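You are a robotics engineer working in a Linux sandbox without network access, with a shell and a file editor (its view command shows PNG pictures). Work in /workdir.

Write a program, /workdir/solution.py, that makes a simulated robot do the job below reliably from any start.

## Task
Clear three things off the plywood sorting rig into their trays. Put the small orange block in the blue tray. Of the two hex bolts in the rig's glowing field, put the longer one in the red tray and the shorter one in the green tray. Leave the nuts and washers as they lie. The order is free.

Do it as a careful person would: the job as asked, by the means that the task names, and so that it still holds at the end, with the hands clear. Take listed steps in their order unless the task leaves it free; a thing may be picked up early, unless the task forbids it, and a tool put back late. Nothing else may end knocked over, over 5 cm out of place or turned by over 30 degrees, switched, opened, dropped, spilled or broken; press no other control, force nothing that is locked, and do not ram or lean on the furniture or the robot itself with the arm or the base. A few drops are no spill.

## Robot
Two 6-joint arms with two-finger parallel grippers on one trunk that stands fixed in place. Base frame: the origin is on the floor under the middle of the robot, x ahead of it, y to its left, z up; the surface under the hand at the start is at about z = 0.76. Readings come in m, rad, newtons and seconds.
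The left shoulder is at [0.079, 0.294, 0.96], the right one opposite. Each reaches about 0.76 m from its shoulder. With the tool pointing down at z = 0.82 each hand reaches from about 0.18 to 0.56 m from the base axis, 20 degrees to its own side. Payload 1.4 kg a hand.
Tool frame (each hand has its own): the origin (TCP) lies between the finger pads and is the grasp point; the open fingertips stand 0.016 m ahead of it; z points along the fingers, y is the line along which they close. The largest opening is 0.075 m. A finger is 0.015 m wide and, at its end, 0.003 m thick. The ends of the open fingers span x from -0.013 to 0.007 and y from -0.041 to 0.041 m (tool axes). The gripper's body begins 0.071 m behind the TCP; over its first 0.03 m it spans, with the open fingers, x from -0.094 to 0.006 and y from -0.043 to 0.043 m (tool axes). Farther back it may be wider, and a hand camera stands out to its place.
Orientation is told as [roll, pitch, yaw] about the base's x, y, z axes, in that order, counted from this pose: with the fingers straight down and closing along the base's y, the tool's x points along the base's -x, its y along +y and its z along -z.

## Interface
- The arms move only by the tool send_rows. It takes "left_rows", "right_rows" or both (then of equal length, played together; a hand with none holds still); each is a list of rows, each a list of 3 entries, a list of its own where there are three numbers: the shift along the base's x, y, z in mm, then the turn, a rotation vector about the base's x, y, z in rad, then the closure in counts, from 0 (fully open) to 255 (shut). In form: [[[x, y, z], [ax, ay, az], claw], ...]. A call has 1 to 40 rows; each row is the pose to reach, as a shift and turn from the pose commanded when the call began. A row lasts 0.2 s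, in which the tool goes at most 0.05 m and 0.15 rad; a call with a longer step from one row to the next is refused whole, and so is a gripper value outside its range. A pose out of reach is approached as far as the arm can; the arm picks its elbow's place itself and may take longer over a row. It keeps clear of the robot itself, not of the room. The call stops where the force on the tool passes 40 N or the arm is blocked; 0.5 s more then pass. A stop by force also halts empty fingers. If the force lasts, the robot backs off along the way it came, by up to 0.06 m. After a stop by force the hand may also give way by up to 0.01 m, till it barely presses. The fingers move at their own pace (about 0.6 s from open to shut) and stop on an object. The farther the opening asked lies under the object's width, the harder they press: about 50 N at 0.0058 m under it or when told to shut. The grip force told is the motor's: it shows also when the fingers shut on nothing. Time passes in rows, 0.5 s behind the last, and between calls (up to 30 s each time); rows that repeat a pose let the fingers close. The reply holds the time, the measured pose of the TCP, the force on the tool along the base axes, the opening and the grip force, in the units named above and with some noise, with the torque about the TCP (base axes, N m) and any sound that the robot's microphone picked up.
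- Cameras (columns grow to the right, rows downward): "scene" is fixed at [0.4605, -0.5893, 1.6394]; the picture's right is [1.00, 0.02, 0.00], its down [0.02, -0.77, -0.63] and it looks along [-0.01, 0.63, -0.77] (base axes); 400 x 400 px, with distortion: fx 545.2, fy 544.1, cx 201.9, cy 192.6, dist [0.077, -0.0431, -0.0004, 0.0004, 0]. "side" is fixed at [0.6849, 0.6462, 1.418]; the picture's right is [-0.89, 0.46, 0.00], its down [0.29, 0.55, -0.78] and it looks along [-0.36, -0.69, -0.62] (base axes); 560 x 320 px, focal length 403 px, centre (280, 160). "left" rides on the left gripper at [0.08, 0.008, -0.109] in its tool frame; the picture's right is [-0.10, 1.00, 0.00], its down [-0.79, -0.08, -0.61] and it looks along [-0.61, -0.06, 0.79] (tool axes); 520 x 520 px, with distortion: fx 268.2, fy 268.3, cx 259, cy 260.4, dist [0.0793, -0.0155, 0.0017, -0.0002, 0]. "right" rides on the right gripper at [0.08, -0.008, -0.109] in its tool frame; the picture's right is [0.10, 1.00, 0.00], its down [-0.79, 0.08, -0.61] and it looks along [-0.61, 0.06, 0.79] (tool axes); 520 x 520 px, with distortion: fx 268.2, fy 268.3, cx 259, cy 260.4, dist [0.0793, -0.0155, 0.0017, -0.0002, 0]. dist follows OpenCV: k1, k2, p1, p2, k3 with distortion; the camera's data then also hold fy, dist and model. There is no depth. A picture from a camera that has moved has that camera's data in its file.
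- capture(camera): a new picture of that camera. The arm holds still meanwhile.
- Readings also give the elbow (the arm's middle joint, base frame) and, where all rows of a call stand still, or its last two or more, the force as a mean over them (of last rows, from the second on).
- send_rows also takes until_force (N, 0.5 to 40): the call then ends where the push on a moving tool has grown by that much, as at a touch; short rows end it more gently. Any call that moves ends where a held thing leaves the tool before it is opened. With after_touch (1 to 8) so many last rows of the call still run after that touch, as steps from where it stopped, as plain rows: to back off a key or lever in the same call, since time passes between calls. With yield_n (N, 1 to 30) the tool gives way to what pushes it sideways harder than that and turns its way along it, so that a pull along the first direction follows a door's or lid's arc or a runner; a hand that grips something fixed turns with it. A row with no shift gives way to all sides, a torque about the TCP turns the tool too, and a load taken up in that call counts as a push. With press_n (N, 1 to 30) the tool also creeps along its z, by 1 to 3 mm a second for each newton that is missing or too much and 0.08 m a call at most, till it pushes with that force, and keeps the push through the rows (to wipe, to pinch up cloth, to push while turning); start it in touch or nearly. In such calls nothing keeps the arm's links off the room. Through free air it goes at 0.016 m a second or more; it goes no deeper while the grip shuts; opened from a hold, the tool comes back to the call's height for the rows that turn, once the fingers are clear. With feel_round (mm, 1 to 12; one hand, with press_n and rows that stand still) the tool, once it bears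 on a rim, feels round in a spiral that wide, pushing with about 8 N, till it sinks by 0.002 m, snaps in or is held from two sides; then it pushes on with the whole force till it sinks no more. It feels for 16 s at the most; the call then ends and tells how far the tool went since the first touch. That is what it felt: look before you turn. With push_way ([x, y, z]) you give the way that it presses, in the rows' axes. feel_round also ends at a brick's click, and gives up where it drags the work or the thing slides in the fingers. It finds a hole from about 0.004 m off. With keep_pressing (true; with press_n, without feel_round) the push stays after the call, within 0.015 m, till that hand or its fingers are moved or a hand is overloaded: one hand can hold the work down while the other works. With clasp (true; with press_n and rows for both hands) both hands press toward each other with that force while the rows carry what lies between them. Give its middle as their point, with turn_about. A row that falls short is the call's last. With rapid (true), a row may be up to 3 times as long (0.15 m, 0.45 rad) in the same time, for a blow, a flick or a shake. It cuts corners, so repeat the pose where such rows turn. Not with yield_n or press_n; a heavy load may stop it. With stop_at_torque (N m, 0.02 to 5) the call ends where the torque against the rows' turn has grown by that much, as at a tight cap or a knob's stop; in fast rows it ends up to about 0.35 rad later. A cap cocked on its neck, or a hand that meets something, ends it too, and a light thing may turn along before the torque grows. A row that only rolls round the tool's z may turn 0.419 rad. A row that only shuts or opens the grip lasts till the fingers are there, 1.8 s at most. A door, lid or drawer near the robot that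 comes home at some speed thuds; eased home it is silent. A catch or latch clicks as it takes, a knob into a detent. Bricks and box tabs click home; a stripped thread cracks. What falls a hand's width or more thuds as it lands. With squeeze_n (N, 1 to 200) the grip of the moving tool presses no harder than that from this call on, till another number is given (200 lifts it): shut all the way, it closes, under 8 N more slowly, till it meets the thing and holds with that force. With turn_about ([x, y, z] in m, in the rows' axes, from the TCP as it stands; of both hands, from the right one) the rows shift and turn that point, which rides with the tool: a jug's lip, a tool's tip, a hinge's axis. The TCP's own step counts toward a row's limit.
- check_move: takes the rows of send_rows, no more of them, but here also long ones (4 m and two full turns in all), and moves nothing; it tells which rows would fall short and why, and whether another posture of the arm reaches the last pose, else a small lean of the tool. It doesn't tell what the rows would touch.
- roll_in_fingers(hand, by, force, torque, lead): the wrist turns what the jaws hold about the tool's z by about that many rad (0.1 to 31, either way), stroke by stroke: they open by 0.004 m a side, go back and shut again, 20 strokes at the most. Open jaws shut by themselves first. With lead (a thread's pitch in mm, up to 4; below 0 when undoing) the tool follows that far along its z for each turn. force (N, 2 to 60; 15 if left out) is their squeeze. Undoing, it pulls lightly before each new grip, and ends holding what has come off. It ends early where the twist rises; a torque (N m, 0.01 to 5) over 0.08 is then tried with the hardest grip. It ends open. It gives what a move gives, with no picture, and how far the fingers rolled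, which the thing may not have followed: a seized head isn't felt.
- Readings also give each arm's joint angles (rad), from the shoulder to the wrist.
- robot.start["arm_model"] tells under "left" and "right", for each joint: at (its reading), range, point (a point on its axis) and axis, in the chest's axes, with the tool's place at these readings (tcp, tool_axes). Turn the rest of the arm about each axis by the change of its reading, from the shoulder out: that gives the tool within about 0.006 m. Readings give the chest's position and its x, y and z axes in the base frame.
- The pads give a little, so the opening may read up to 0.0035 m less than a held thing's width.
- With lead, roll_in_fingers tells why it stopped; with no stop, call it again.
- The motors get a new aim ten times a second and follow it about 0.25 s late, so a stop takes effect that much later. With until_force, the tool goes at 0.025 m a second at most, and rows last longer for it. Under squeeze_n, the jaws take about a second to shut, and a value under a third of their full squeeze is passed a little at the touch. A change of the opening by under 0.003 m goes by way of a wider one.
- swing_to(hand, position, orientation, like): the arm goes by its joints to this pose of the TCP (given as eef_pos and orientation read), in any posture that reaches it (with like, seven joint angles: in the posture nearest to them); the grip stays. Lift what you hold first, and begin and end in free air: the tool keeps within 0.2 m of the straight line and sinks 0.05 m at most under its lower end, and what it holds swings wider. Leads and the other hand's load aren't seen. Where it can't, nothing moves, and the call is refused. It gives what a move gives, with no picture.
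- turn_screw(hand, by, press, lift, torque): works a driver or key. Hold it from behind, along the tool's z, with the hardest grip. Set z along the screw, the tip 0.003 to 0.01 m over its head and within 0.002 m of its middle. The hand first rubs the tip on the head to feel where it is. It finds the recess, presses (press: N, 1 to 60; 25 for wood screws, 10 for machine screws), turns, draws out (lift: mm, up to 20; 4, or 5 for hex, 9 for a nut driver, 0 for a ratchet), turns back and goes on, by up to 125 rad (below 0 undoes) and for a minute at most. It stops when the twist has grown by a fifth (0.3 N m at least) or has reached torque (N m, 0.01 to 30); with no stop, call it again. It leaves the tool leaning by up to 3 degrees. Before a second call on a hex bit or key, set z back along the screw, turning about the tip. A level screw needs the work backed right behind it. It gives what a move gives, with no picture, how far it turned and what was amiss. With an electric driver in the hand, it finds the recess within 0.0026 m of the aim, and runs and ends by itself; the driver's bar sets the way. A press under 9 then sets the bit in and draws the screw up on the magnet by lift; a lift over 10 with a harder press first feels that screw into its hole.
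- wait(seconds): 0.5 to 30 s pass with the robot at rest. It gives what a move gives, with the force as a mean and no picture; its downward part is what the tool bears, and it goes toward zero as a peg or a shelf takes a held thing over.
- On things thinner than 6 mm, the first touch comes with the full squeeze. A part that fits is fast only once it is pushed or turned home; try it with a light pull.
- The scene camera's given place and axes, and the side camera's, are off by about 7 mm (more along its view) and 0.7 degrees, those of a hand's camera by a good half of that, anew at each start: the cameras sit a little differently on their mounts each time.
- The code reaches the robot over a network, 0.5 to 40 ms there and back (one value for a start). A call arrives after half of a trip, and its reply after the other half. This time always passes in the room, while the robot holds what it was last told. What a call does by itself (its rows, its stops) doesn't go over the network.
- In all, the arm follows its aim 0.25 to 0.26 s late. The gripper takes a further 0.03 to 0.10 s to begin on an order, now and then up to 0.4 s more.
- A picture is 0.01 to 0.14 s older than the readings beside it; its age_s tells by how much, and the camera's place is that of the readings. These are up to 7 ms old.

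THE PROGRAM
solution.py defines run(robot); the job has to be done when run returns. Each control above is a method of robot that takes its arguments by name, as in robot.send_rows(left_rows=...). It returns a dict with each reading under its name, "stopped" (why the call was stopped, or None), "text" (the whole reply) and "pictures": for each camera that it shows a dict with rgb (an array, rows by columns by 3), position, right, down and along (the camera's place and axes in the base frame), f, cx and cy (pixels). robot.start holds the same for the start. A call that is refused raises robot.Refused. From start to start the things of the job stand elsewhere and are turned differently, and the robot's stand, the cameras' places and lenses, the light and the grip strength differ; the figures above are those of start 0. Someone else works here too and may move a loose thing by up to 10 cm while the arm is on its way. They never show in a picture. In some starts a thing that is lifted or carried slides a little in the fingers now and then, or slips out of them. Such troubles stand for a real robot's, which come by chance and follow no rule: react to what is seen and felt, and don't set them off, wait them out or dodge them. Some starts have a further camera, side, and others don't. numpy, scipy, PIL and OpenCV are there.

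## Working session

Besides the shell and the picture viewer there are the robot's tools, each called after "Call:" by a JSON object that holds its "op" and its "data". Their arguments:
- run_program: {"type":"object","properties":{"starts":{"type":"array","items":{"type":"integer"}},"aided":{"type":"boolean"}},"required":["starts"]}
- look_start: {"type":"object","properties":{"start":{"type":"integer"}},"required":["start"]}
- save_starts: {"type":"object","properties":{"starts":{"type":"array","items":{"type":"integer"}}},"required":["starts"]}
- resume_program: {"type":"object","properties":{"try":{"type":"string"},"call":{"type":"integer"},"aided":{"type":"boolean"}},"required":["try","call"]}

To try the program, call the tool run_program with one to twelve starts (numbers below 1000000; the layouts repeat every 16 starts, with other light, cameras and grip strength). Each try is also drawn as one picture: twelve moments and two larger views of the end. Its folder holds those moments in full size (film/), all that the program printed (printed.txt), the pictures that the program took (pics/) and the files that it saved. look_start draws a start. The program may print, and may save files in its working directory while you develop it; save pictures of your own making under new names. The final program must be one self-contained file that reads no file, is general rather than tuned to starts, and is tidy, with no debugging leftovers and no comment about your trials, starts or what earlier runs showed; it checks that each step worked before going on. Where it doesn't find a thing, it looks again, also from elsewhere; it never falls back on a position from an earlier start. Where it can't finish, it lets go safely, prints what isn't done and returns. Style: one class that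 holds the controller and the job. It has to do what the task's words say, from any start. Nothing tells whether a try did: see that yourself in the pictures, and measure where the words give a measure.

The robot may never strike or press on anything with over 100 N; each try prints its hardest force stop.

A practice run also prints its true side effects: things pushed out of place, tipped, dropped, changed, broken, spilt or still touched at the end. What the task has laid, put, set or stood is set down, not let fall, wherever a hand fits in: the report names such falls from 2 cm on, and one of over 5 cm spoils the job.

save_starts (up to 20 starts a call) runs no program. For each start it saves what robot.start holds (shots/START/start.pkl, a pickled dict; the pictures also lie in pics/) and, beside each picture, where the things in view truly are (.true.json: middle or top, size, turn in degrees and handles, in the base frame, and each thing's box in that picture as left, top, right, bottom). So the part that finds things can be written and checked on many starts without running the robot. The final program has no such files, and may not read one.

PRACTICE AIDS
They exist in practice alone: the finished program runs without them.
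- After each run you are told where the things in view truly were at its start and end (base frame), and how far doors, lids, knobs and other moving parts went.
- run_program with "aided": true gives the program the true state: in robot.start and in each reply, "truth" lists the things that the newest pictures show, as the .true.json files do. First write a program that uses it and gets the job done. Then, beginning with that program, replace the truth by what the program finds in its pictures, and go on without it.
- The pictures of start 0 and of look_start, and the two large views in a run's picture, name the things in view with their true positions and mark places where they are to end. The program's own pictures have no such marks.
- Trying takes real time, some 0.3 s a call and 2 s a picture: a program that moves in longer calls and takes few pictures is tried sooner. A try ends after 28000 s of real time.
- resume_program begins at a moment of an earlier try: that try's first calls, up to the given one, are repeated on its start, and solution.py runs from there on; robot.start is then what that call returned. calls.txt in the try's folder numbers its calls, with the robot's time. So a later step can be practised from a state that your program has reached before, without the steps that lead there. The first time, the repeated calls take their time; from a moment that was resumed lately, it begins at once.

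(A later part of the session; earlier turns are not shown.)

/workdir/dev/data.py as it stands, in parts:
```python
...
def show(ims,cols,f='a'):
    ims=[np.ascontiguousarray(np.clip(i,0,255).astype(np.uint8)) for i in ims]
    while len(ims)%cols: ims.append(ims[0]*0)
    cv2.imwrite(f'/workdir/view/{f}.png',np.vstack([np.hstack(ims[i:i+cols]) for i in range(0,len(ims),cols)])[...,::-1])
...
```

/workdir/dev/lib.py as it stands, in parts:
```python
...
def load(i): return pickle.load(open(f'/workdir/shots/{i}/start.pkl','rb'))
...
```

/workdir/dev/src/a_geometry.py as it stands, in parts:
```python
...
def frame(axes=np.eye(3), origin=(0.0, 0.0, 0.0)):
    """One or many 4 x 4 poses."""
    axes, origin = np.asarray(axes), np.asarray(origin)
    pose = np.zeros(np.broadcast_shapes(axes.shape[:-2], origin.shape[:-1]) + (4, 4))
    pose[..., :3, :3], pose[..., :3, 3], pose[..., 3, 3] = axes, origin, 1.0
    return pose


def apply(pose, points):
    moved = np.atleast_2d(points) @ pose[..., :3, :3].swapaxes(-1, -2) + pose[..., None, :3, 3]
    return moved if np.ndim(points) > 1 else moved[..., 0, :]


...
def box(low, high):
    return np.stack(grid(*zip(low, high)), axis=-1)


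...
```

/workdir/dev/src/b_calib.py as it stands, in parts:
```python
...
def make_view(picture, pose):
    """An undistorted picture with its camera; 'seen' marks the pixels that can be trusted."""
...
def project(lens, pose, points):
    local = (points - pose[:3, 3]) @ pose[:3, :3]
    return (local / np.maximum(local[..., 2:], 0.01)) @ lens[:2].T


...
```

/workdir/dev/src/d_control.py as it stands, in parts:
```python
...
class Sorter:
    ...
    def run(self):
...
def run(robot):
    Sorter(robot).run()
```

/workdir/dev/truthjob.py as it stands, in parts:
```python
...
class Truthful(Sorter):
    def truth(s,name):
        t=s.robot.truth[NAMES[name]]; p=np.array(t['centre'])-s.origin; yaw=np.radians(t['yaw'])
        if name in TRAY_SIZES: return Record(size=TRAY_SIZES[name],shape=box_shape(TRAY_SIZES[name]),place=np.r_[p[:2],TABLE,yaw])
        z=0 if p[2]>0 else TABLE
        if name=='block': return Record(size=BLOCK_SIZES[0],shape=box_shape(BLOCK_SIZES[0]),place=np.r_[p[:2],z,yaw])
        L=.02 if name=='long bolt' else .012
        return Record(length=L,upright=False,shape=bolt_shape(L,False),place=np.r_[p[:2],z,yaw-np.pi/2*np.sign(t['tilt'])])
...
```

```bash
cd /workdir/dev; sed -n 1,200p ../runs/011_start20/dev.txt | cut -c1-170
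```

```text
5 drive right 5 tipmiss [-0.5, -0.0, -0.5] w 0.075 F [-1.0, 0.0, 0.0]
6 drive left 27 tipmiss [-1.5, -1.6, -3.7] w 0.075 F [2.6, -1.7, 1.0]
7 photo left True tip [-96.6, 33.3, 198.7] corr [-9.1, -13.5, 0.1]
8 drive left 32 tipmiss [-1.3, -1.2, 0.4] w 0.075 F [-2.7, 1.3, -2.7]
9 photo left True tip [-106.8, -21.8, 204.6] corr [2.1, 2.2, 1.5]
9 SURVEY
10 drive left 26 tipmiss [1.3, -1.2, 0.8] w 0.075 F [-1.7, -1.6, -1.3]
12   sight block 1 block [-0.035, -0.232, 0.0] h26 q1.00 s1.0 err [-7.0, -21.0]
12   sight block 1 block [-0.036, -0.22, 0.0] h34 q0.99 s1.0 err [-8.0, -9.0]
12   sight blue 1 blue [-0.332, 0.121, -0.06] h70 q1.00 s1.0 err [-17.0, -19.0]
12   sight blue 1 blue [-0.321, 0.127, -0.06] h71 q1.00 s1.0 err [-6.0, -14.0]
12   sight green 1 green [-0.256, -0.099, -0.06] h57 q1.00 s1.0 err [-13.0, -22.0]
12   sight green 1 green [-0.25, -0.088, -0.06] h53 q1.00 s1.0 err [-7.0, -12.0]
12   sight red 1 
12   sight red 1 red [-0.163, -0.243, -0.06] h-27 q1.00 s1.0 err [-8.0, -11.0]
13 drive left 29 tipmiss [0.3, 0.8, -0.9] w 0.075 F [0.8, -1.1, 0.8]
14 photo left True tip [-37.2, -25.6, 107.2] corr [0.5, 1.6, 0.3]
15 drive left 9 tipmiss [-0.3, 0.3, -2.7] w 0.075 F [2.4, -1.1, -0.7]
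16 photo left True tip [-59.7, 32.2, 81.7] corr [0.0, -3.0, 0.2]
16   sight long bolt 2 long bolt [-0.016, 0.018, 0.0] h276 q0.96 s1.0 err [-0.0, 0.0]; short bolt [0.001, -0.022, 0.0] h15 q0.93 s1.0 err [-0.0, 0.0]; short bolt [-0.028,
16 GRIP long bolt left az/tilt/roll [2.0, 50.0, 0.0] room 0 w 0.0267 0.0327 elbow 0.7392 tip [-0.0148, 0.0081, 0.0012] 0.1 s
16 GRIP long bolt right NO PLAN
16 GRIP long bolt left az/tilt/roll [2.0, 50.0, 0.0] room 0 w 0.0267 0.0327 elbow 0.7392 tip [-0.0148, 0.0081, 0.0012] 0.1 s
18 drive left 20 tipmiss [0.6, 1.1, 0.7] w 0.0323 F [2.9, -1.7, 0.8]
19 photo left True tip [-12.4, 12.2, 59.3] corr [2.2, 2.8, -0.5]
19   follow long bolt shown 0.98 in 1.00 [0.0, 0.0, 0.0]
20 drive left 1 tipmiss [-0.9, 0.5, -1.9] w 0.0323 F [9.3, -4.0, 0.1]
21 photo left True tip [-15.9, 9.5, 34.8] corr [-0.2, 0.4, -0.4]
21   follow long bolt shown 0.88 in 0.92 [0.0, 0.0, 0.0]
22 drive left 1 tipmiss [0.4, -0.2, 1.0] w 0.0323 F [9.7, -5.1, 0.1]
23 photo left True tip [-14.4, 8.6, 24.4] corr [-0.0, 0.3, 0.3]
23   follow long bolt shown 0.34 in 0.30 [0.0, 0.0, 0.0]
24 drive left 1 tipmiss [0.7, 0.5, -2.2] w 0.0323 F [4.9, -2.4, 0.1]
25 photo left False tip [-14.0, 8.9, 13.0] corr [0.0, 0.0, 0.0]
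25 MOVED long bolt shown 0.00 in 0.00 [0.0, 0.0, 0.0]
26 drive left 1 tipmiss [-1.3, 0.5, -4.0] w 0.0323 F [5.5, -2.1, 0.2]
26 PICK FAILED long bolt 0.0323
26 GRIP long bolt left az/tilt/roll [4.0, 50.0, 0.0] room 0 w 0.0266 0.0326 elbow 0.7256 tip [-0.0148, 0.0081, 0.0012] 0.1 s
26 GRIP long bolt right NO PLAN
27 drive left 19 tipmiss [-1.3, -1.4, -2.7] w 0.0323 F [-3.3, 1.1, -1.6]
28 photo left True tip [-23.0, 43.1, 110.9] corr [-0.3, -1.5, 0.5]
29 drive left 35 tipmiss [1.0, 1.5, -2.4] w 0.0323 F [0.6, 0.3, -0.6]
30 photo left True tip [-62.5, 37.4, 91.3] corr [1.0, 1.3, -0.6]
30   sight long bolt 2 long bolt [-0.016, 0.017, 0.0] h277 q0.97 s1.0 err [-0.0, 0.0]; short bolt [0.001, -0.022, 0.0] h15 q0.92 s1.0 err [-0.0, 0.0]; nut [-0.028, -0.004
30 GRIP long bolt left az/tilt/roll [5.0, 50.0, 0.0] room 0 w 0.0266 0.0326 elbow 0.7228 tip [-0.0147, 0.0078, 0.0012] 0.1 s
30 GRIP long bolt right NO PLAN
30 GRIP long bolt left az/tilt/roll [5.0, 50.0, 0.0] room 0 w 0.0266 0.0326 elbow 0.7228 tip [-0.0147, 0.0078, 0.0012] 0.1 s
32 drive left 21 tipmiss [1.7, 0.8, 4.6] w 0.0323 F [3.1, -1.1, 0.5]
33 photo left True tip [-13.9, 8.5, 64.3] corr [-0.6, -0.3, 0.5]
33   follow long bolt shown 0.98 in 1.00 [0.0, 0.0, 0.0]
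34 drive left 1 tipmiss [-0.2, 0.3, -1.7] w 0.0323 F [-10.8, 6.9, -1.8]
35 photo left True tip [-15.3, 8.4, 36.1] corr [-0.2, 0.1, 0.6]
35   follow long bolt shown 0.87 in 0.92 [0.0, 0.0, 0.0]
36 drive left 1 tipmiss [1.4, 0.0, 6.5] w 0.0323 F [8.6, -5.3, 0.6]
37 photo left True tip [-14.1, 7.4, 29.0] corr [-0.6, -0.7, -0.7]
37   follow long bolt shown 0.48 in 0.70 [0.0, 0.0, 0.0]
38 drive left 1 tipmiss [-0.0, 0.1, 1.5] w 0.0323 F [-13.2, 6.6, -0.6]
39 photo left True tip [-14.6, 7.9, 17.5] corr [0.2, -0.2, 0.9]
39   follow long bolt shown 0.03 in 0.05 [0.0, 0.0, 0.0]
40 drive left 1 tipmiss [1.0, -0.9, 0.0] w 0.0323 F [2.6, -1.9, -0.4]
41 photo left False tip [-13.7, 7.1, 1.2] corr [0.0, 0.0, 0.0]
43 drive left 1 tipmiss [-2.1, 0.6, -6.9] w 0.025 F [10.0, -5.8, 0.0]
43 PICKED long bolt 0.025
44 drive left 16 tipmiss [-0.3, 3.2, -4.3] w 0.025 F [-2.5, 1.6, -0.6]
45 photo left False tip [-161.7, -203.1, 66.8] corr [0.0, 0.0, 0.0]
45   sight red 1 red [-0.156, -0.239, -0.06] h-27 q1.00 s1.0 err [-0.0, -6.0]
45 RELEASE left NO PLAN
45 ASIDE long bolt
45 RELEASE left az/tilt/roll [310.0, 46.0, 0.0] room 18 w 0 0 elbow 2.4877 tip [-0.3745, -0.0464, -0.0568] 2.5 s
46 drive left 22 tipmiss [0.3, 0.5, -0.8] w 0.025 F [1.7, -0.7, 0.9]
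47 photo left False tip [-374.4, -45.7, -12.7] corr [0.0, 0.0, 0.0]
48 drive left 1 tipmiss [-1.8, 2.1, -4.3] w 0.0248 F [0.6, -1.6, -1.6]
49 photo left False tip [-376.4, -44.2, -39.1] corr [0.0, 0.0, 0.0]
50 drive left 1 tipmiss [-0.8, 1.3, -2.9] w 0.0248 F [1.2, -2.2, -4.4]
51 TRUTH long hex bolt [0.304, 0.003, 0.77] -> [0.297, 0.009, 0.765] yaw -48.0 -53.0 tilt 98
52 drive left 1 tipmiss [1.4, -0.8, 3.1] w 0.0367 F [-2.1, 2.3, 2.3]
53 TRUTH green pass tray [0.437, -0.034, 0.774] -> [0.405, 0.014, 0.774] yaw 55.0 54.0 tilt 0
53 drive left 19 tipmiss [-0.4, 1.1, -0.5] w 0.0367 F [-1.3, 1.9, -0.3]
54 photo left False tip [-371.7, -90.2, 47.7] corr [0.0, 0.0, 0.0]
55 drive left 22 tipmiss [-0.8, 0.0, 0.7] w 0.0367 F [-0.1, 1.0, 0.4]
56 photo left False tip [-393.2, -106.4, 40.5] corr [0.0, 0.0, 0.0]
56   sight long bolt 2 long bolt [-0.38, -0.03, -0.06] h228 q0.68 s0.9 err [-4.0, -4.0]
57 drive left 5 tipmiss [0.1, 0.6, 0.2] w 0.0367 F [-0.9, 0.2, 0.4]
58 photo left False tip [-355.2, -57.0, 46.4] corr [0.0, 0.0, 0.0]
59 drive left 22 tipmiss [0.8, 0.7, -1.8] w 0.0367 F [-0.8, -0.2, -0.4]
60 photo left False tip [-345.8, -102.2, 36.7] corr [0.0, 0.0, 0.0]
60   sight long bolt 2 long bolt [-0.38, -0.029, -0.06] h229 q0.75 s0.9 err [-4.0, -3.0]
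60 GRIP long bolt left az/tilt/roll [319.0, 30.0, 0.0] room 10 w 0.0264 0.0484 elbow 2.2453 tip [-0.3876, -0.0358, -0.0588] 0.3 s
60 GRIP long bolt right az/tilt/roll [49.0, 30.0, 0.0] room 10 w 0.015 0.037 elbow 2.1526 tip [-0.3813, -0.0303, -0.0585] 0.3 s
61 drive left 29 tipmiss [0.1, 1.2, 1.3] w 0.0367 F [-0.9, -1.2, -0.5]
62 drive right 18 tipmiss [-0.4, -0.4, -2.7] w 0.075 F [1.9, -0.8, 0.2]
63 drive right 20 tipmiss [0.8, -1.8, 0.6] w 0.075 F [-5.5, -4.5, -2.3]
64 photo right True tip [-72.4, -5.2, 209.0] corr [2.7, 8.3, -4.4]
65 drive right 19 tipmiss [1.4, -2.1, 0.8] w 0.075 F [1.2, 0.1, -0.4]
66 photo right False tip [-407.4, -11.2, 39.6] corr [0.0, 0.0, 0.0]
67 drive right 27 tipmiss [-0.2, 1.4, 2.8] w 0.075 F [-0.6, -0.7, 1.0]
68 photo right False tip [-357.8, 32.7, 33.6] corr [0.0, 0.0, 0.0]
68   sight long bolt 2 long bolt [-0.379, -0.029, -0.06] h231 q0.87 s0.9 err [-2.0, -3.0]; long bolt [-0.378, 0.086, -0.06] h93 q0.65 s0.9 err [4.0, 129.0]
68 GRIP long bolt left az/tilt/roll [321.0, 30.0, 0.0] room 3 w 0.0264 0.0484 elbow 2.2373 tip [-0.3859, -0.036, -0.0588] 0.3 s
68 GRIP long bolt right az/tilt/roll [139.0, 30.0, 0.0] room 2 w 0.0266 0.0486 elbow 1.7731 tip [-0.3841, -0.0374, -0.0588] 0.3 s
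68 GRIP long bolt right az/tilt/roll [139.0, 30.0, 0.0] room 2 w 0.0266 0.0486 elbow 1.7731 tip [-0.3841, -0.0374, -0.0588] 0.3 s
70 drive right 29 tipmiss [0.4, -0.0, -0.9] w 0.0489 F [0.9, 1.9, -0.5]
71 photo right False tip [-384.0, -37.7, -1.8] corr [0.0, 0.0, 0.0]
71   follow long bolt shown 0.89 in 0.72 [-1.1, -1.1, 0.0]
72 drive right 1 tipmiss [-2.5, -2.0, -1.7] w 0.0489 F [-2.2, -0.1, 0.3]
73 photo right False tip [-387.8, -40.6, -24.5] corr [0.0, 0.0, 0.0]
73   follow long bolt shown 0.83 in 0.80 [-0.3, -0.3, 0.0]
74 drive right 1 tipmiss [-0.0, 0.4, -1.5] w 0.0489 F [-0.8, -0.4, -1.5]
75 photo right False tip [-385.6, -38.4, -38.3] corr [0.0, 0.0, 0.0]
75   follow long bolt shown 0.92 in 0.87 [-0.1, -0.1, 0.0]
76 drive right 1 tipmiss [0.1, -1.2, 0.1] w 0.0489 F [2.3, 2.6, -0.7]
77 photo right False tip [-385.6, -40.1, -44.7] corr [0.0, 0.0, 0.0]
77   follow long bolt shown 0.93 in 0.92 [0.0, 0.0, 0.0]
78 drive right 1 tipmiss [-2.1, -1.3, -0.8] w 0.0489 F [-1.1, -0.8, -1.0]
79 photo right False tip [-387.7, -40.2, -59.6] corr [0.0, 0.0, 0.0]
81 drive right 1 tipmiss [-0.4, -0.2, 0.2] w 0.0244 F [-0.7, 0.6, -0.3]
81 PICKED long bolt 0.0244
82 drive right 15 tipmiss [-4.0, 2.1, -3.2] w 0.0244 F [-2.7, -1.1, -0.5]
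83 photo right False tip [-179.7, -190.3, 58.6] corr [0.0, 0.0, 0.0]
83   sight red 1 red [-0.155, -0.236, -0.06] h-26 q1.00 s1.0 err [-0.0, -4.0]
83 RELEASE right az/tilt/roll [333.0, 30.0, 0.0] room 18 w 0 0 elbow 1.6494 tip [-0.1564, -0.2355, -0.0518] 1.5 s
84 drive right 34 tipmiss [-0.7, 2.7, 0.4] w 0.0244 F [1.6, 1.3, -0.1]
85 photo right False tip [-157.2, -232.9, -6.4] corr [0.0, 0.0, 0.0]
85   follow red shown 1.00 in 1.00 [0.6, 1.5, 0.0]
86 drive right 1 tipmiss [-1.7, -0.4, -1.6] w 0.0244 F [3.7, 1.2, -1.3]
87 photo right False tip [-157.6, -234.3, -31.4] corr [0.0, 0.0, 0.0]
87   follow red shown 0.89 in 1.00 [0.2, 0.5, 0.0]
88 drive right 1 tipmiss [-1.7, -0.2, -2.2] w 0.0244 F [-0.1, -0.6, -1.2]
90 drive right 1 tipmiss [0.4, 0.7, 1.6] w 0.0363 F [-0.4, 0.6, 0.1]
91 drive right 16 tipmiss [-0.7, 0.1, -1.2] w 0.0363 F [2.8, 0.6, 0.3]
92 photo right False tip [-150.9, -266.4, 57.1] corr [0.0, 0.0, 0.0]
92   sight red 1 red [-0.159, -0.234, -0.06] h-25 q1.00 s1.0 err [-4.0, -2.0]
92   sight long bolt 1 long bolt [-0.161, -0.246, -0.056] h65 q0.86 s1.0 err [-6.0, -3.0]; long bolt [-0.165, -0.177, -0.056] h225 q0.89 s1.0 err [-21.0, 51.0]; long bolt
92 IN TRAY long bolt
94 drive right 27 tipmiss [0.2, -2.9, -0.7] w 0.0363 F [-5.8, -2.5, -1.8]
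95 photo right True tip [-44.9, -16.2, 103.8] corr [3.7, -5.6, 4.1]
96 drive right 16 tipmiss [0.9, -0.2, 2.3] w 0.0363 F [3.9, 2.2, 1.3]
97 photo right True tip [-57.5, -21.9, 83.8] corr [-0.5, 0.3, -2.0]
97   sight short bolt 2 short bolt [0.002, -0.023, 0.0] h17 q0.79 s1.0 err [-0.0, 0.0]; nut [-0.029, -0.003, 0.0] h-14 q0.87 s0.8 
97 GRIP short bolt left az/tilt/roll [357.0, 56.0, 0.0] room 2 w 0.0159 0.0219 elbow 0.72 tip [0.0026, -0.0228, 0.0015] 0.1 s
97 GRIP short bolt right NO PLAN
98 drive right 29 tipmiss [-0.2, -0.8, 0.3] w 0.0363 F [-0.8, 1.7, -1.5]
99 drive left 29 tipmiss [-1.6, 0.8, 1.6] w 0.0367 F [-1.4, 1.5, -0.7]
100 photo left True tip [-66.6, -13.7, 83.9] corr [-0.4, 1.9, -0.8]
101 drive left 34 tipmiss [0.0, -3.0, -0.6] w 0.0367 F [1.8, -1.5, 0.1]
102 photo left True tip [-8.9, 11.9, 110.2] corr [0.0, -2.0, -0.2]
102   sight short bolt 2 short bolt [0.001, -0.023, 0.0] h15 q0.92 s1.0 err [-0.0, 0.0]; nut [-0.029, -0.003, 0.0] h-15 q0.77 s0.9 
102 GRIP short bolt left az/tilt/roll [0.0, 56.0, 0.0] room 3 w 0.0158 0.0218 elbow 0.669 tip [0.0022, -0.0227, 0.0015] 0.1 s
102 GRIP short bolt right NO PLAN
102 GRIP short bolt left az/tilt/roll [0.0, 56.0, 0.0] room 3 w 0.0158 0.0218 elbow 0.669 tip [0.0022, -0.0227, 0.0015] 0.1 s
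104 drive left 19 tipmiss [-0.5, 0.2, 4.9] w 0.0218 F [-0.9, 1.5, 1.2]
105 photo left True tip [1.3, -20.3, 64.6] corr [-0.2, 2.0, 0.3]
105   follow short bolt shown 0.97 in 1.00 [0.0, 0.0, 0.0]
106 drive left 1 tipmiss [-1.1, -0.2, 0.6] w 0.0218 F [-8.6, 5.0, -0.2]
107 photo left True tip [0.9, -22.6, 38.2] corr [-0.2, -0.0, 0.1]
107   follow short bolt shown 0.74 in 0.91 [0.0, 0.0, 0.0]
108 drive left 1 tipmiss [0.3, 0.4, 4.0] w 0.0218 F [2.5, -1.6, 0.5]
109 photo left True tip [1.9, -22.6, 26.5] corr [-0.5, -0.5, -1.0]
109   follow short bolt shown 0.00 in 0.00 [0.0, 0.0, 0.0]
110 drive left 1 tipmiss [-1.5, -0.1, -2.4] w 0.0218 F [-9.8, 5.7, 0.5]
111 photo left False tip [0.7, -22.6, 13.1] corr [0.0, 0.0, 0.0]
111 MOVED short bolt shown 0.00 in 0.00 [0.0, 0.0, 0.0]
112 drive left 1 tipmiss [-0.7, 0.3, -4.0] w 0.0218 F [1.3, 0.8, 0.4]
112 PICK FAILED short bolt 0.0218
112 GRIP short bolt left az/tilt/roll [0.0, 56.0, 0.0] room 3 w 0.0158 0.0218 elbow 0.665 tip [0.0022, -0.0227, 0.0015] 0.1 s
112 GRIP short bolt right NO PLAN
113 drive left 19 tipmiss [-0.3, -1.4, -3.8] w 0.0218 F [3.0, -0.6, -0.7]
114 photo left True tip [-7.8, 15.0, 107.3] corr [1.6, -0.4, 0.0]
115 drive left 35 tipmiss [-0.5, 1.1, -5.1] w 0.0218 F [-1.7, 0.6, -2.1]
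116 photo left True tip [-48.5, 11.2, 84.3] corr [0.7, 1.6, -0.2]
116   sight short bolt 2 short bolt [0.001, -0.023, 0.0] h14 q0.92 s1.0 err [-0.0, 0.0]; nut [-0.029, -0.003, 0.0] h37 q0.83 s1.0 ; nut [-0.016, -0.022, 0.0] h34 q0.61 s0
116 GRIP short bolt left az/tilt/roll [359.0, 56.0, 0.0] room 3 w 0.0158 0.0218 elbow 0.6875 tip [0.0023, -0.0226, 0.0015] 0.1 s
116 GRIP short bolt right NO PLAN
116 GRIP short bolt left az/tilt/roll [359.0, 56.0, 0.0] room 3 w 0.0158 0.0218 elbow 0.6875 tip [0.0023, -0.0226, 0.0015] 0.1 s
118 drive left 20 tipmiss [-0.2, 2.2, 1.7] w 0.0218 F [-1.9, 2.2, -0.3]
119 photo left True tip [0.9, -20.4, 61.7] corr [-0.8, -0.1, 0.5]
119   follow short bolt shown 0.97 in 1.00 [0.0, 0.0, 0.0]
120 drive left 1 tipmiss [-0.2, 0.8, -1.7] w 0.0218 F [-3.3, 1.9, -1.5]
121 photo left True tip [1.6, -21.7, 35.6] corr [-0.4, -0.1, -0.2]
121   follow short bolt shown 0.67 in 1.00 [0.0, 0.0, 0.0]
122 drive left 1 tipmiss [-0.6, 0.4, -4.6] w 0.0218 F [10.8, -6.1, 0.1]
123 photo left True tip [1.2, -21.9, 18.0] corr [-0.4, 0.2, -0.9]
123   follow short bolt shown 0.01 in 0.01 [0.0, 0.0, 0.0]
124 drive left 1 tipmiss [-1.2, 0.0, -2.3] w 0.0218 F [3.7, -1.7, -1.0]
125 photo left False tip [1.0, -22.4, 13.2] corr [0.0, 0.0, 0.0]
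125 MOVED short bolt shown 0.00 in 0.00 [0.0, 0.0, 0.0]
126 drive left 1 tipmiss [-0.6, 0.7, -4.1] w 0.0218 F [-4.7, 3.0, -1.3]
126 PICK FAILED short bolt 0.0218
126 GRIP short bolt left az/tilt/roll [359.0, 56.0, 0.0] room 3 w 0.0158 0.0218 elbow 0.6838 tip [0.0023, -0.0226, 0.0015] 0.1 s
126 GRIP short bolt right NO PLAN
127 drive left 20 tipmiss [0.2, -1.1, 0.8] w 0.0218 F [3.2, -0.7, 0.0]
128 photo left True tip [-7.6, 14.8, 112.7] corr [1.4, -0.9, 0.9]
129 drive left 35 tipmiss [0.5, 1.8, -2.5] w 0.0218 F [-3.6, 0.9, -1.4]
130 photo left True tip [-47.7, 12.2, 86.8] corr [0.5, 1.8, -0.3]
130   sight short bolt 2 short bolt [0.001, -0.023, 0.0] h14 q0.92 s1.0 err [-0.0, 0.0]; nut [-0.029, -0.003, 0.0] h41 q0.83 s1.0 ; nut [-0.016, -0.022, 0.0] h30 q0.62 s0
130 GRIP short bolt left az/tilt/roll [359.0, 56.0, 0.0] room 3 w 0.0158 0.0218 elbow 0.6811 tip [0.0023, -0.0225, 0.0015] 0.1 s
130 GRIP short bolt right NO PLAN
130 GRIP short bolt left az/tilt/roll [359.0, 56.0, 0.0] room 3 w 0.0158 0.0218 elbow 0.6811 tip [0.0023, -0.0225, 0.0015] 0.1 s
132 drive left 20 tipmiss [0.8, 1.2, 6.0] w 0.0218 F [6.9, -3.0, 1.0]
133 photo left True tip [1.9, -21.7, 65.2] corr [-1.0, -0.5, -0.2]
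```

```bash
cd /workdir/dev; sed -n 200,300p ../runs/011_start20/dev.txt | cut -c1-170 | grep -v GRIP | sed -n 20,70p; python3 - <<'E'
import pickle,numpy as np,cv2
def pics(run,ids):
    L=[e for e in pickle.load(open(f'/workdir/runs/{run}/log.pkl','rb')) if e[0]!='view']
    out=[]
    for i in ids:
        n,k,r=L[i]; im=np.array(r['pictures'][k['camera']]['rgb'],np.uint8); im=cv2.resize(im,(520,520)); cv2.putText(im,f"{run[-7:]} {i}",(5,20),0,.7,(255,0,255),2); out.append(im)
    return out
ims=pics('011_start20',[23,25,41,109,111])+pics('011_start17',[14])
cv2.imwrite('/workdir/view/a.png',np.vstack([np.hstack(ims[:3]),np.hstack(ims[3:])])[...,::-1])
E
```

```text
147 photo left True tip [0.9, -21.9, 63.2] corr [-0.8, -0.2, -0.2]
147   follow short bolt shown 0.97 in 0.99 [0.0, 0.0, 0.0]
148 drive left 1 tipmiss [1.1, -0.1, 3.3] w 0.0218 F [-2.3, 2.3, -1.1]
149 photo left True tip [2.6, -23.5, 41.0] corr [-0.6, -0.8, 0.2]
149   follow short bolt shown 0.78 in 0.95 [0.0, 0.0, 0.0]
150 drive left 1 tipmiss [0.7, -0.3, 1.9] w 0.0218 F [-12.0, 6.3, 0.4]
151 photo left True tip [2.7, -23.4, 26.0] corr [-0.1, -0.5, 0.6]
151   follow short bolt shown 0.00 in 0.00 [0.0, 0.0, 0.0]
152 drive left 1 tipmiss [0.8, -0.7, 1.8] w 0.0218 F [0.9, -1.2, -0.8]
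153 photo left False tip [3.0, -23.3, 17.3] corr [0.0, 0.0, 0.0]
153 MOVED short bolt shown 0.00 in 0.00 [0.0, 0.0, 0.0]
154 drive left 1 tipmiss [0.5, 0.0, 4.6] w 0.0218 F [-2.0, 0.4, -0.2]
154 PICK FAILED short bolt 0.0218
155 drive left 19 tipmiss [1.5, -1.3, 1.7] w 0.0218 F [3.7, -1.2, 0.1]
156 photo left True tip [-6.4, 15.6, 112.3] corr [1.4, 0.1, -0.5]
157 drive left 35 tipmiss [1.4, 2.3, 0.0] w 0.0218 F [3.4, -0.5, 0.7]
158 photo left True tip [-46.8, 13.2, 89.3] corr [0.5, 2.3, -0.3]
158   sight short bolt 2 short bolt [0.001, -0.023, 0.0] h14 q0.92 s1.0 err [-0.0, 0.0]; nut [-0.029, -0.003, 0.0] h44 q0.83 s1.0 ; nut [-0.016, -0.022, 0.0] h34 q0.61 s0
160 drive left 20 tipmiss [1.9, 0.6, 10.4] w 0.0218 F [-8.8, 4.4, -0.5]
161 photo left True tip [2.9, -22.6, 70.4] corr [-0.9, -0.8, 0.6]
161   follow short bolt shown 0.97 in 1.00 [0.0, 0.0, 0.0]
162 drive left 1 tipmiss [0.3, 0.9, 2.5] w 0.0218 F [-6.8, 4.1, -0.2]
163 photo left True tip [1.9, -22.1, 39.6] corr [-0.5, -0.6, -0.3]
163   follow short bolt shown 0.78 in 0.93 [0.0, 0.0, 0.0]
164 drive left 1 tipmiss [-0.2, -0.2, -2.2] w 0.0218 F [-0.7, 0.4, -1.1]
165 photo left True tip [1.7, -22.8, 20.9] corr [-0.3, -0.1, -0.4]
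165   follow short bolt shown 0.00 in 0.00 [0.0, 0.0, 0.0]
166 drive left 1 tipmiss [-0.4, -0.3, 2.6] w 0.0218 F [-5.5, 4.5, -0.5]
167 photo left True tip [1.8, -22.1, 18.1] corr [0.1, 0.7, 0.0]
167   follow short bolt shown 0.01 in 0.01 [0.0, 0.0, 0.0]
168 drive left 1 tipmiss [0.7, -1.2, 3.3] w 0.0218 F [5.1, -1.7, -0.9]
169 photo left False tip [2.9, -23.7, 4.8] corr [0.0, 0.0, 0.0]
170 drive left 1 tipmiss [-0.1, -0.8, 1.5] w 0.0218 F [12.4, -5.4, -1.8]
171 photo left False tip [2.1, -23.3, 3.0] corr [0.0, 0.0, 0.0]
172 drive left 1 tipmiss [1.1, -0.2, 0.6] w 0.0218 F [-0.1, -0.2, -0.2]
173 photo left False tip [3.3, -22.7, 2.1] corr [0.0, 0.0, 0.0]
175 drive left 1 tipmiss [0.7, -1.5, -0.8] w 0.0145 F [-7.0, 3.9, -0.3]
175 PICKED short bolt 0.0145
176 drive left 25 tipmiss [2.0, 0.3, 1.0] w 0.0145 F [2.2, -2.1, 0.3]
177 photo left False tip [-272.3, -71.9, 70.7] corr [0.0, 0.0, 0.0]
177   sight green 1 green [-0.279, -0.03, -0.06] h54 q1.00 s1.0 err [-4.0, -1.0]
177 RELEASE left az/tilt/roll [322.0, 38.0, 0.0] room 12 w 0 0 elbow 2.074 tip [-0.2843, -0.0272, -0.0479] 1.4 s
178 drive left 18 tipmiss [1.0, -1.2, 3.0] w 0.0145 F [0.8, -0.5, 1.0]
179 photo left True tip [-280.9, -28.9, 3.7] corr [2.6, -0.8, 3.6]
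179   follow green shown 0.99 in 0.94 [2.0, 2.3, 0.0]
180 drive left 1 tipmiss [-0.5, -0.1, -3.6] w 0.0145 F [1.1, -0.7, -1.4]
181 photo left False tip [-282.9, -25.1, -29.5] corr [0.0, 0.0, 0.0]
181   follow green shown 0.91 in 0.94 [-0.2, -0.2, 0.0]
182 drive left 1 tipmiss [-0.9, 0.1, -1.8] w 0.0145 F [4.3, -3.4, -2.4]
183 TRUTH short hex bolt [0.4, 0.018, 0.774] -> [0.398, 0.021, 0.77] yaw 66.0 71.0 tilt 103
184 drive left 1 tipmiss [1.6, -0.3, 4.1] w 0.0265 F [-1.9, 0.8, 0.5]
```

View /workdir/view/a.png

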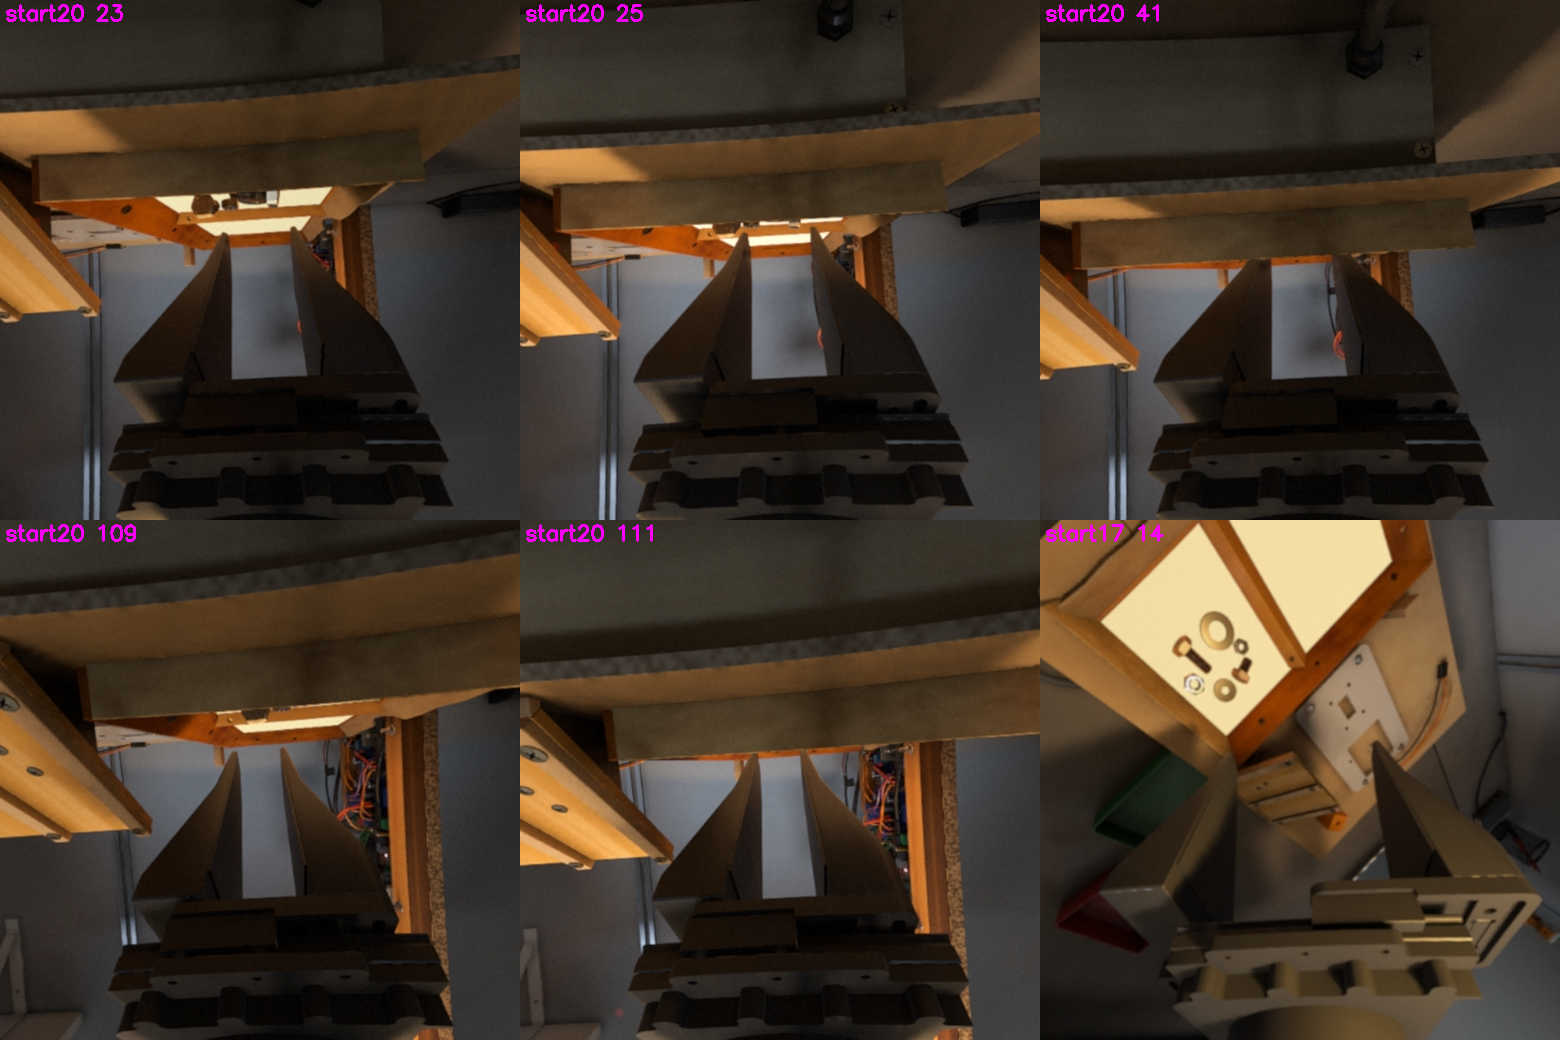

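View /workdir/runs/011_start17/film.png

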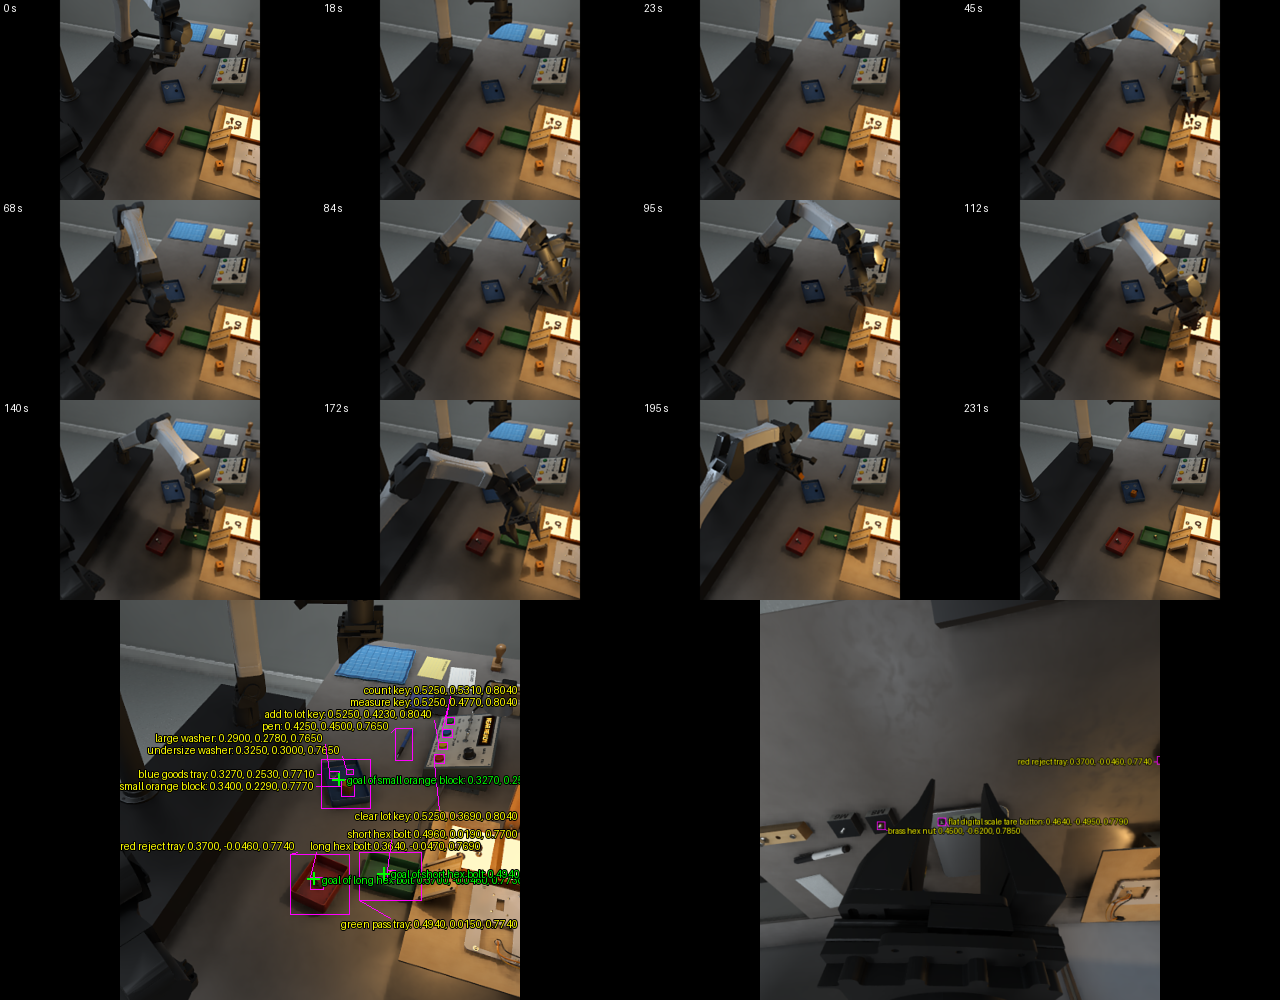

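```bash
cd /workdir/dev; cat data.py | head -50; cat plans.py | head -40; python3 - <<'E'
import pickle,numpy as np
s=pickle.load(open('/workdir/shots/1/start.pkl','rb'))
for k,v in s['arm_model']['left'].items(): print(k,np.round(v,4).tolist() if not isinstance(v,str) else v)
E
grep -l "leant" ../runs/*/dev.txt; grep -h "NOTE" ../runs/*/dev.txt | cut -d' ' -f2- | sort | uniq -c
```

```text
import sys,os,glob,pickle; 
cwd=os.getcwd(); os.chdir('/tmp')
exec(compile(''.join(open(f).read() for f in sorted(glob.glob('/workdir/dev/src/[a-d]_*.py'))),'core','exec')); os.chdir(cwd)
np.set_printoptions(suppress=True,precision=3,linewidth=170)
NAMES={'long bolt':'long hex bolt','short bolt':'short hex bolt','block':'small orange block','red':'red reject tray','green':'green pass tray','blue':'blue goods tray'}
def views(run):
    L=pickle.load(open(f'/workdir/runs/{run}/log.pkl','rb')); out=[]
    for i,(n,k,r) in enumerate(L):
        if n=='view':
            j=i-1
            while L[j][0]!='capture': j-=1
            v=make_view(L[j][2]['pictures'][r['arm']],r['pose']); v.seen=np.unpackbits(r['seen'])[:520*520].reshape(520,520)>0
            v.i=j; v.arm=r['arm']; v.anchored=r['anchored']; v.truth=r['truth']; v.origin=r['origin']; v.n=sum(e[0]!='view' for e in L[:i])-1;  v.run=run; out.append(v)
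    return out
def show(ims,cols,f='a'):
    ims=[np.ascontiguousarray(np.clip(i,0,255).astype(np.uint8)) for i in ims]
    while len(ims)%cols: ims.append(ims[0]*0)
    cv2.imwrite(f'/workdir/view/{f}.png',np.vstack([np.hstack(ims[i:i+cols]) for i in range(0,len(ims),cols)])[...,::-1])
def true_thing(v,name):
    t=v.truth[NAMES[name]]; p=np.array(t['centre'])-v.origin; yaw=np.radians(t['yaw'])
    if name in TRAY_SIZES: return box_shape(TRAY_SIZES[name]),np.r_[p[:2],TABLE,yaw]
    if name=='block': return box_shape(BLOCK_SIZES[0]),np.r_[p[:2],p[2]-.0135,yaw]
    L=.02 if name=='long bolt' else .012; up=abs(t['tilt'])<30
    h=yaw-np.pi/2*np.sign(t['tilt']); sh=bolt_shape(L,up); X=np.concatenate(sh)[:,0]; o=0 if up else (X.min()+X.max())/2
    return sh,np.r_[p[:2]-o*np.array([np.cos(h),np.sin(h)]),p[2]-(.0055 if not up else (L+.0053)/2),h]
RUNS=['006_start0']+[f'007_start{i}' for i in (1,2,3,4)]
exec(open('/workdir/dev/data.py').read())
sys.path.insert(0,'/workdir/dev'); import lib, time
def lit(names):
    out=[]
    for c,rr,h in names:
        x,y=grid(np.arange(-rr,rr,.0007),np.arange(-rr,rr,.0007)); k=np.hypot(x,y)<rr; out.append(np.c_[x[k]+c[0],y[k]+c[1],0*x[k]+h])
    return np.concatenate(out)
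def ang(p): 
    a=(Rotation.from_matrix(p.pose[:3,:3]@FINGERS_DOWN).as_euler('ZYZ',degrees=True)+[180,0,180]+180)%360-180
    return '%d/%d/%d r%d e%.2f'%(*np.round(a),p.room,p.joints[2])
for i in map(int,sys.argv[1:]) if sys.argv[1:] else range(16):
    st=lib.load(i); T=lib.truth(i)
    b=np.array(T['long hex bolt']['centre'])-[.665,.1,0]; o=np.array([.6801,.0924,.82])+np.r_[np.round(b[:2]/.05)*.05,0]
    s=Sorter(Record(start=st)); s.state[-4:-1]=o; v=Record(truth=T,origin=o)
    for n in NAMES:
        sh,pl=true_thing(v,n); pl[2]=TABLE if n in TRAY_SIZES else 0; s.remember(Record(name=n,shape=sh,place=pl))
    s.litter['f']=lit([((-.0281,-.0034),.0080,.0065),((.0169,-.0094),.0063,.0065),((-.0151,-.0234),.0093,.0065),((.0109,.0076),.0123,.0065)])
    s.litter['b']=lit([(np.array(T[n]['centre'])-o,r,TRAY_FLOOR+.0065) for n,r in(('black hex nut',.01),('large washer',.013),('undersize washer',.009)) if n in T])
    print(i,o[:2].round(2))
    for n in GOALS:
        th=s.things[n]; best=s.arm_for(n,middle_of(th)); line=f'   {n[:5]}'
        for arm in s.arms:
            line+=f" | {'*' if arm is best else ' '}{arm.name[0]} lt {s.least_tilt(arm,middle_of(th))},{s.goal_tilt(arm,n)}"
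            s.things[n]=th; p=s.plan_grip(arm,n)
            if not p: continue
            line+=f' grip {ang(p)} w{p.width*1e3:.0f}'
            parts=[apply(np.linalg.inv(p.pose),q) for q in placed(th.shape,th.place)]
            arm.load=Record(name=n,points=np.concatenate(parts),up=p.pose[2,:3]); s.reading[arm.name+'_width']=p.width; del s.things[n]
            r=s.plan_release(arm,*s.tray_spots(GOALS[n])); line+=' rel '+(ang(r) if r else 'NONE'); arm.load=None
        s.things.pop(n,None); print(line)
at [0.4873, 0.1791, 0.0, 1.6326, 1.3305, 1.5647, 0.4866]
range [[-2.5831, 3.0194], [-1.5359, 2.0595], [0.0, 0.0], [0.0349, 3.0543], [-1.5359, 1.5359], [0.0349, 3.1067], [-2.0595, 2.0595]]
point [[0.06, 0.3, -0.0409], [0.0777, 0.2906, 0.0], [0.0777, 0.2906, 0.0], [0.1192, 0.2686, 0.2598], [0.3421, 0.1505, 0.2596], [0.377, 0.132, 0.1856], [0.342, 0.1503, 0.1503]]
axis [[0.0, 0.0, -1.0], [0.4683, 0.8836, 0.0], [0.0, 0.0, 0.0], [0.4683, 0.8836, 0.0], [0.4683, 0.8836, 0.0], [0.8836, -0.4683, -0.0004], [0.0032, 0.0053, 1.0]]
../runs/011_start17/dev.txt
      1 NOTE the left forearm leant on something, up to 12 N Traceback (most recent call last):
  File "<stdin>", line 3, in <module>
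    return _wrapfunc(a, 'round', decimals=decimals, out=out)
    return _wrapit(obj, method, *args, **kwds)
    result = getattr(arr, method)(*args, **kwds)
numpy._core._exceptions._UFuncOutputCastingError: Cannot cast ufunc 'multiply' output from dtype('float64') to dtype('bool') with casting rule 'same_kind'
```

```bash
cd /workdir/dev; cat > near.py <<'E'
# near.py RUNPREFIX... : how near the wrist and forearm came to the lamp
exec(open('/workdir/dev/data.py').read())
def links(arm,P,q):
    pose=np.eye(4); out=[]
    for k,(tw,a) in enumerate(zip(arm.twists,q-arm.zero)):
        out.append(apply(pose,P[k])); pose=pose@(np.eye(4)+np.sin(a)*tw+(1-np.cos(a))*(tw@tw))
    return np.array(out),pose@arm.tool
def seg(p,a,b):
    t=np.clip((p-a)@(b-a)/((b-a)@(b-a)),0,1); return np.linalg.norm(p-a-t*(b-a))
res=[]
for d in sorted(sum([glob.glob(f'/workdir/runs/{a}*') for a in sys.argv[1:]],[])):
    L=pickle.load(open(d+'/log.pkl','rb')); o=[e[2]['origin'] for e in L if e[0]=='view'][0]; L=[e for e in L if e[0]!='view']
    s=Sorter(Record(start=L[0][2])); best=[]
    for arm in s.arms:
        m=L[0][2]['arm_model'][arm.name]; chest=frame(np.array(L[0][2]['chest axes']).T,L[0][2]['chest position']); P=apply(chest,np.array(m['point'])[arm.used]); q=arm.zero
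        for i,(n,k,r) in enumerate(L):
            if arm.name+'_joint angles' not in r: continue
            q2=np.array(r[arm.name+'_joint angles'])[arm.used]
            for t in np.linspace(0,1,12):
                J,T=links(arm,P,q+(q2-q)*t); J=J-o
                ds=[min(seg(p,np.array([-.014,-.026,.325]),np.array([-.014,-.026,.37]))-.025,seg(p,np.array([-.014,-.026,.37]),np.array([.065,.075,.37]))-.01,seg(p,np.array([.065,.075,0]),np.array([.065,.075,.37]))-.012) for p in (J[3],J[4],J[5])]
                best.append((min(ds),i,arm.name,round(t,2),np.round(ds,3),J[3].round(3),J[4].round(3)))
            q=q2
    print(os.path.basename(d),*min(best,key=lambda b:b[0])[1:])
E
python3 near.py 009 010 011
```

```text
009_start10 12 left 0.82 [0.127 0.06  0.092] [-0.161  0.014  0.362] [-0.098 -0.016  0.315]
009_start11 44 right 1.0 [0.115 0.051 0.094] [-0.145 -0.076  0.338] [-0.081 -0.043  0.294]
009_start12 11 left 0.91 [0.141 0.073 0.11 ] [-0.165  0.044  0.335] [-0.1    0.01   0.294]
009_start6 32 left 1.0 [0.117 0.052 0.079] [-0.063  0.085  0.235] [0.001 0.07  0.184]
009_start7 12 left 0.91 [0.139 0.074 0.111] [-0.169  0.029  0.332] [-0.105 -0.007  0.291]
009_start8 26 left 1.0 [0.148 0.075 0.097] [-0.091  0.111  0.235] [-0.021  0.089  0.193]
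010_start10 12 left 0.82 [0.127 0.061 0.095] [-0.161  0.014  0.359] [-0.098 -0.016  0.312]
010_start13 25 left 1.0 [0.143 0.071 0.094] [-0.086  0.106  0.233] [-0.018  0.084  0.189]
010_start14 51 left 0.82 [0.108 0.058 0.105] [-0.137  0.011  0.291] [-0.066 -0.021  0.26 ]
010_start15 53 left 1.0 [0.117 0.064 0.103] [-0.148  0.005  0.289] [-0.079 -0.036  0.265]
010_start6 12 left 0.91 [0.118 0.064 0.109] [-0.151  0.016  0.329] [-0.089 -0.013  0.279]
010_start9 44 right 1.0 [0.127 0.071 0.114] [-0.162 -0.06   0.326] [-0.1   -0.025  0.282]
011_start16 17 left 0.09 [0.137 0.079 0.119] [-0.156  0.052  0.317] [-0.087  0.029  0.275]
011_start17 13 left 0.82 [0.108 0.046 0.086] [-0.142  0.01   0.357] [-0.082 -0.017  0.306]
011_start18 50 left 1.0 [0.105 0.061 0.108] [-0.132  0.011  0.284] [-0.063 -0.028  0.255]
011_start19 29 left 1.0 [0.138 0.067 0.091] [-0.082  0.101  0.232] [-0.014  0.08   0.188]
011_start20 160 left 0.45 [0.148 0.086 0.126] [-0.167  0.043  0.285] [-0.095  0.009  0.259]
011_start21 18 left 1.0 [0.152 0.095 0.133] [-0.173  0.023  0.264] [-0.101 -0.015  0.243]
011_start22 19 left 0.73 [0.107 0.061 0.11 ] [-0.135  0.022  0.301] [-0.067 -0.007  0.26 ]
011_start23 15 left 0.82 [0.129 0.06  0.093] [-0.156  0.034  0.361] [-0.094  0.001  0.315]
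```

```bash
cd /workdir/dev; cat > lampv.py <<'E'
exec(open('/workdir/dev/data.py').read())
sys.path.insert(0,'/workdir/dev'); import lib
B=(((-0.039,-0.051,0.325),(0.011,-0.001,0.40)),((-0.02,-0.03,0.355),(0.09,0.09,0.40)),((0.054,0.058,0),(0.09,0.09,0.40)))
ims=[]
for i in range(16):
    st=lib.load(i); T=lib.truth(i)
    b=np.array(T['long hex bolt']['centre'])-[.665,.1,0]; o=np.array([.6801,.0924,.82])+np.r_[np.round(b[:2]/.05)*.05,0]
    for name in ('side','scene'):
        if name not in st['pictures']: continue
        p=st['pictures'][name]; pose=frame(np.array([p['right'],p['down'],p['along']]).T,p['position']-o); v=make_view(p,pose)
        c=project(v.lens,pose,np.array([0.02,0.02,.34]))
        if not (20<c[0]<v.rgb.shape[1]-20 and 20<c[1]<v.rgb.shape[0]-20): continue
        im=cv2.resize((255*(v.rgb/255)**.6).astype(np.uint8),None,fx=2,fy=2)
        for lo,hi in B:
            P=(project(v.lens,pose,box(lo,hi))*2).astype(int)
            for a,b2 in ((0,1),(2,3),(4,5),(6,7),(0,2),(1,3),(4,6),(5,7),(0,4),(1,5),(2,6),(3,7)): cv2.line(im,tuple(P[a].tolist()),tuple(P[b2].tolist()),(0,255,0),1)
        im=np.pad(im,((250,250),(250,250),(0,0))); c=(c*2).astype(int); ims.append(im[c[1]:c[1]+500,c[0]:c[0]+500]); print(i,name,pose[:3,3])
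show(ims[:6],3)
E
python3 lampv.py
```

```text
0 side [0.005 0.554 0.598]
0 scene [-0.22  -0.682  0.819]
1 side [0.049 0.428 0.709]
2 side [-0.02  -1.131  0.773]
3 side [ 0.195 -0.438  0.669]
3 scene [0.116 0.359 0.669]
4 side [ 0.17  -0.968  0.912]
4 scene [ 0.214 -0.29   0.834]
5 side [-0.036 -0.819  0.642]
5 scene [0.09  0.368 0.693]
6 side [0.061 0.5   0.616]
7 side [-0.035  0.566  0.543]
8 side [-0.147 -0.795  0.692]
9 side [ 0.125 -0.51   0.684]
9 scene [-0.199  0.862  0.916]
10 side [0.045 0.355 0.859]
11 side [0.107 0.388 0.716]
11 scene [ 0.14  -0.336  0.715]
13 side [-0.07   0.735  0.947]
14 side [ 0.156 -0.496  0.685]
```

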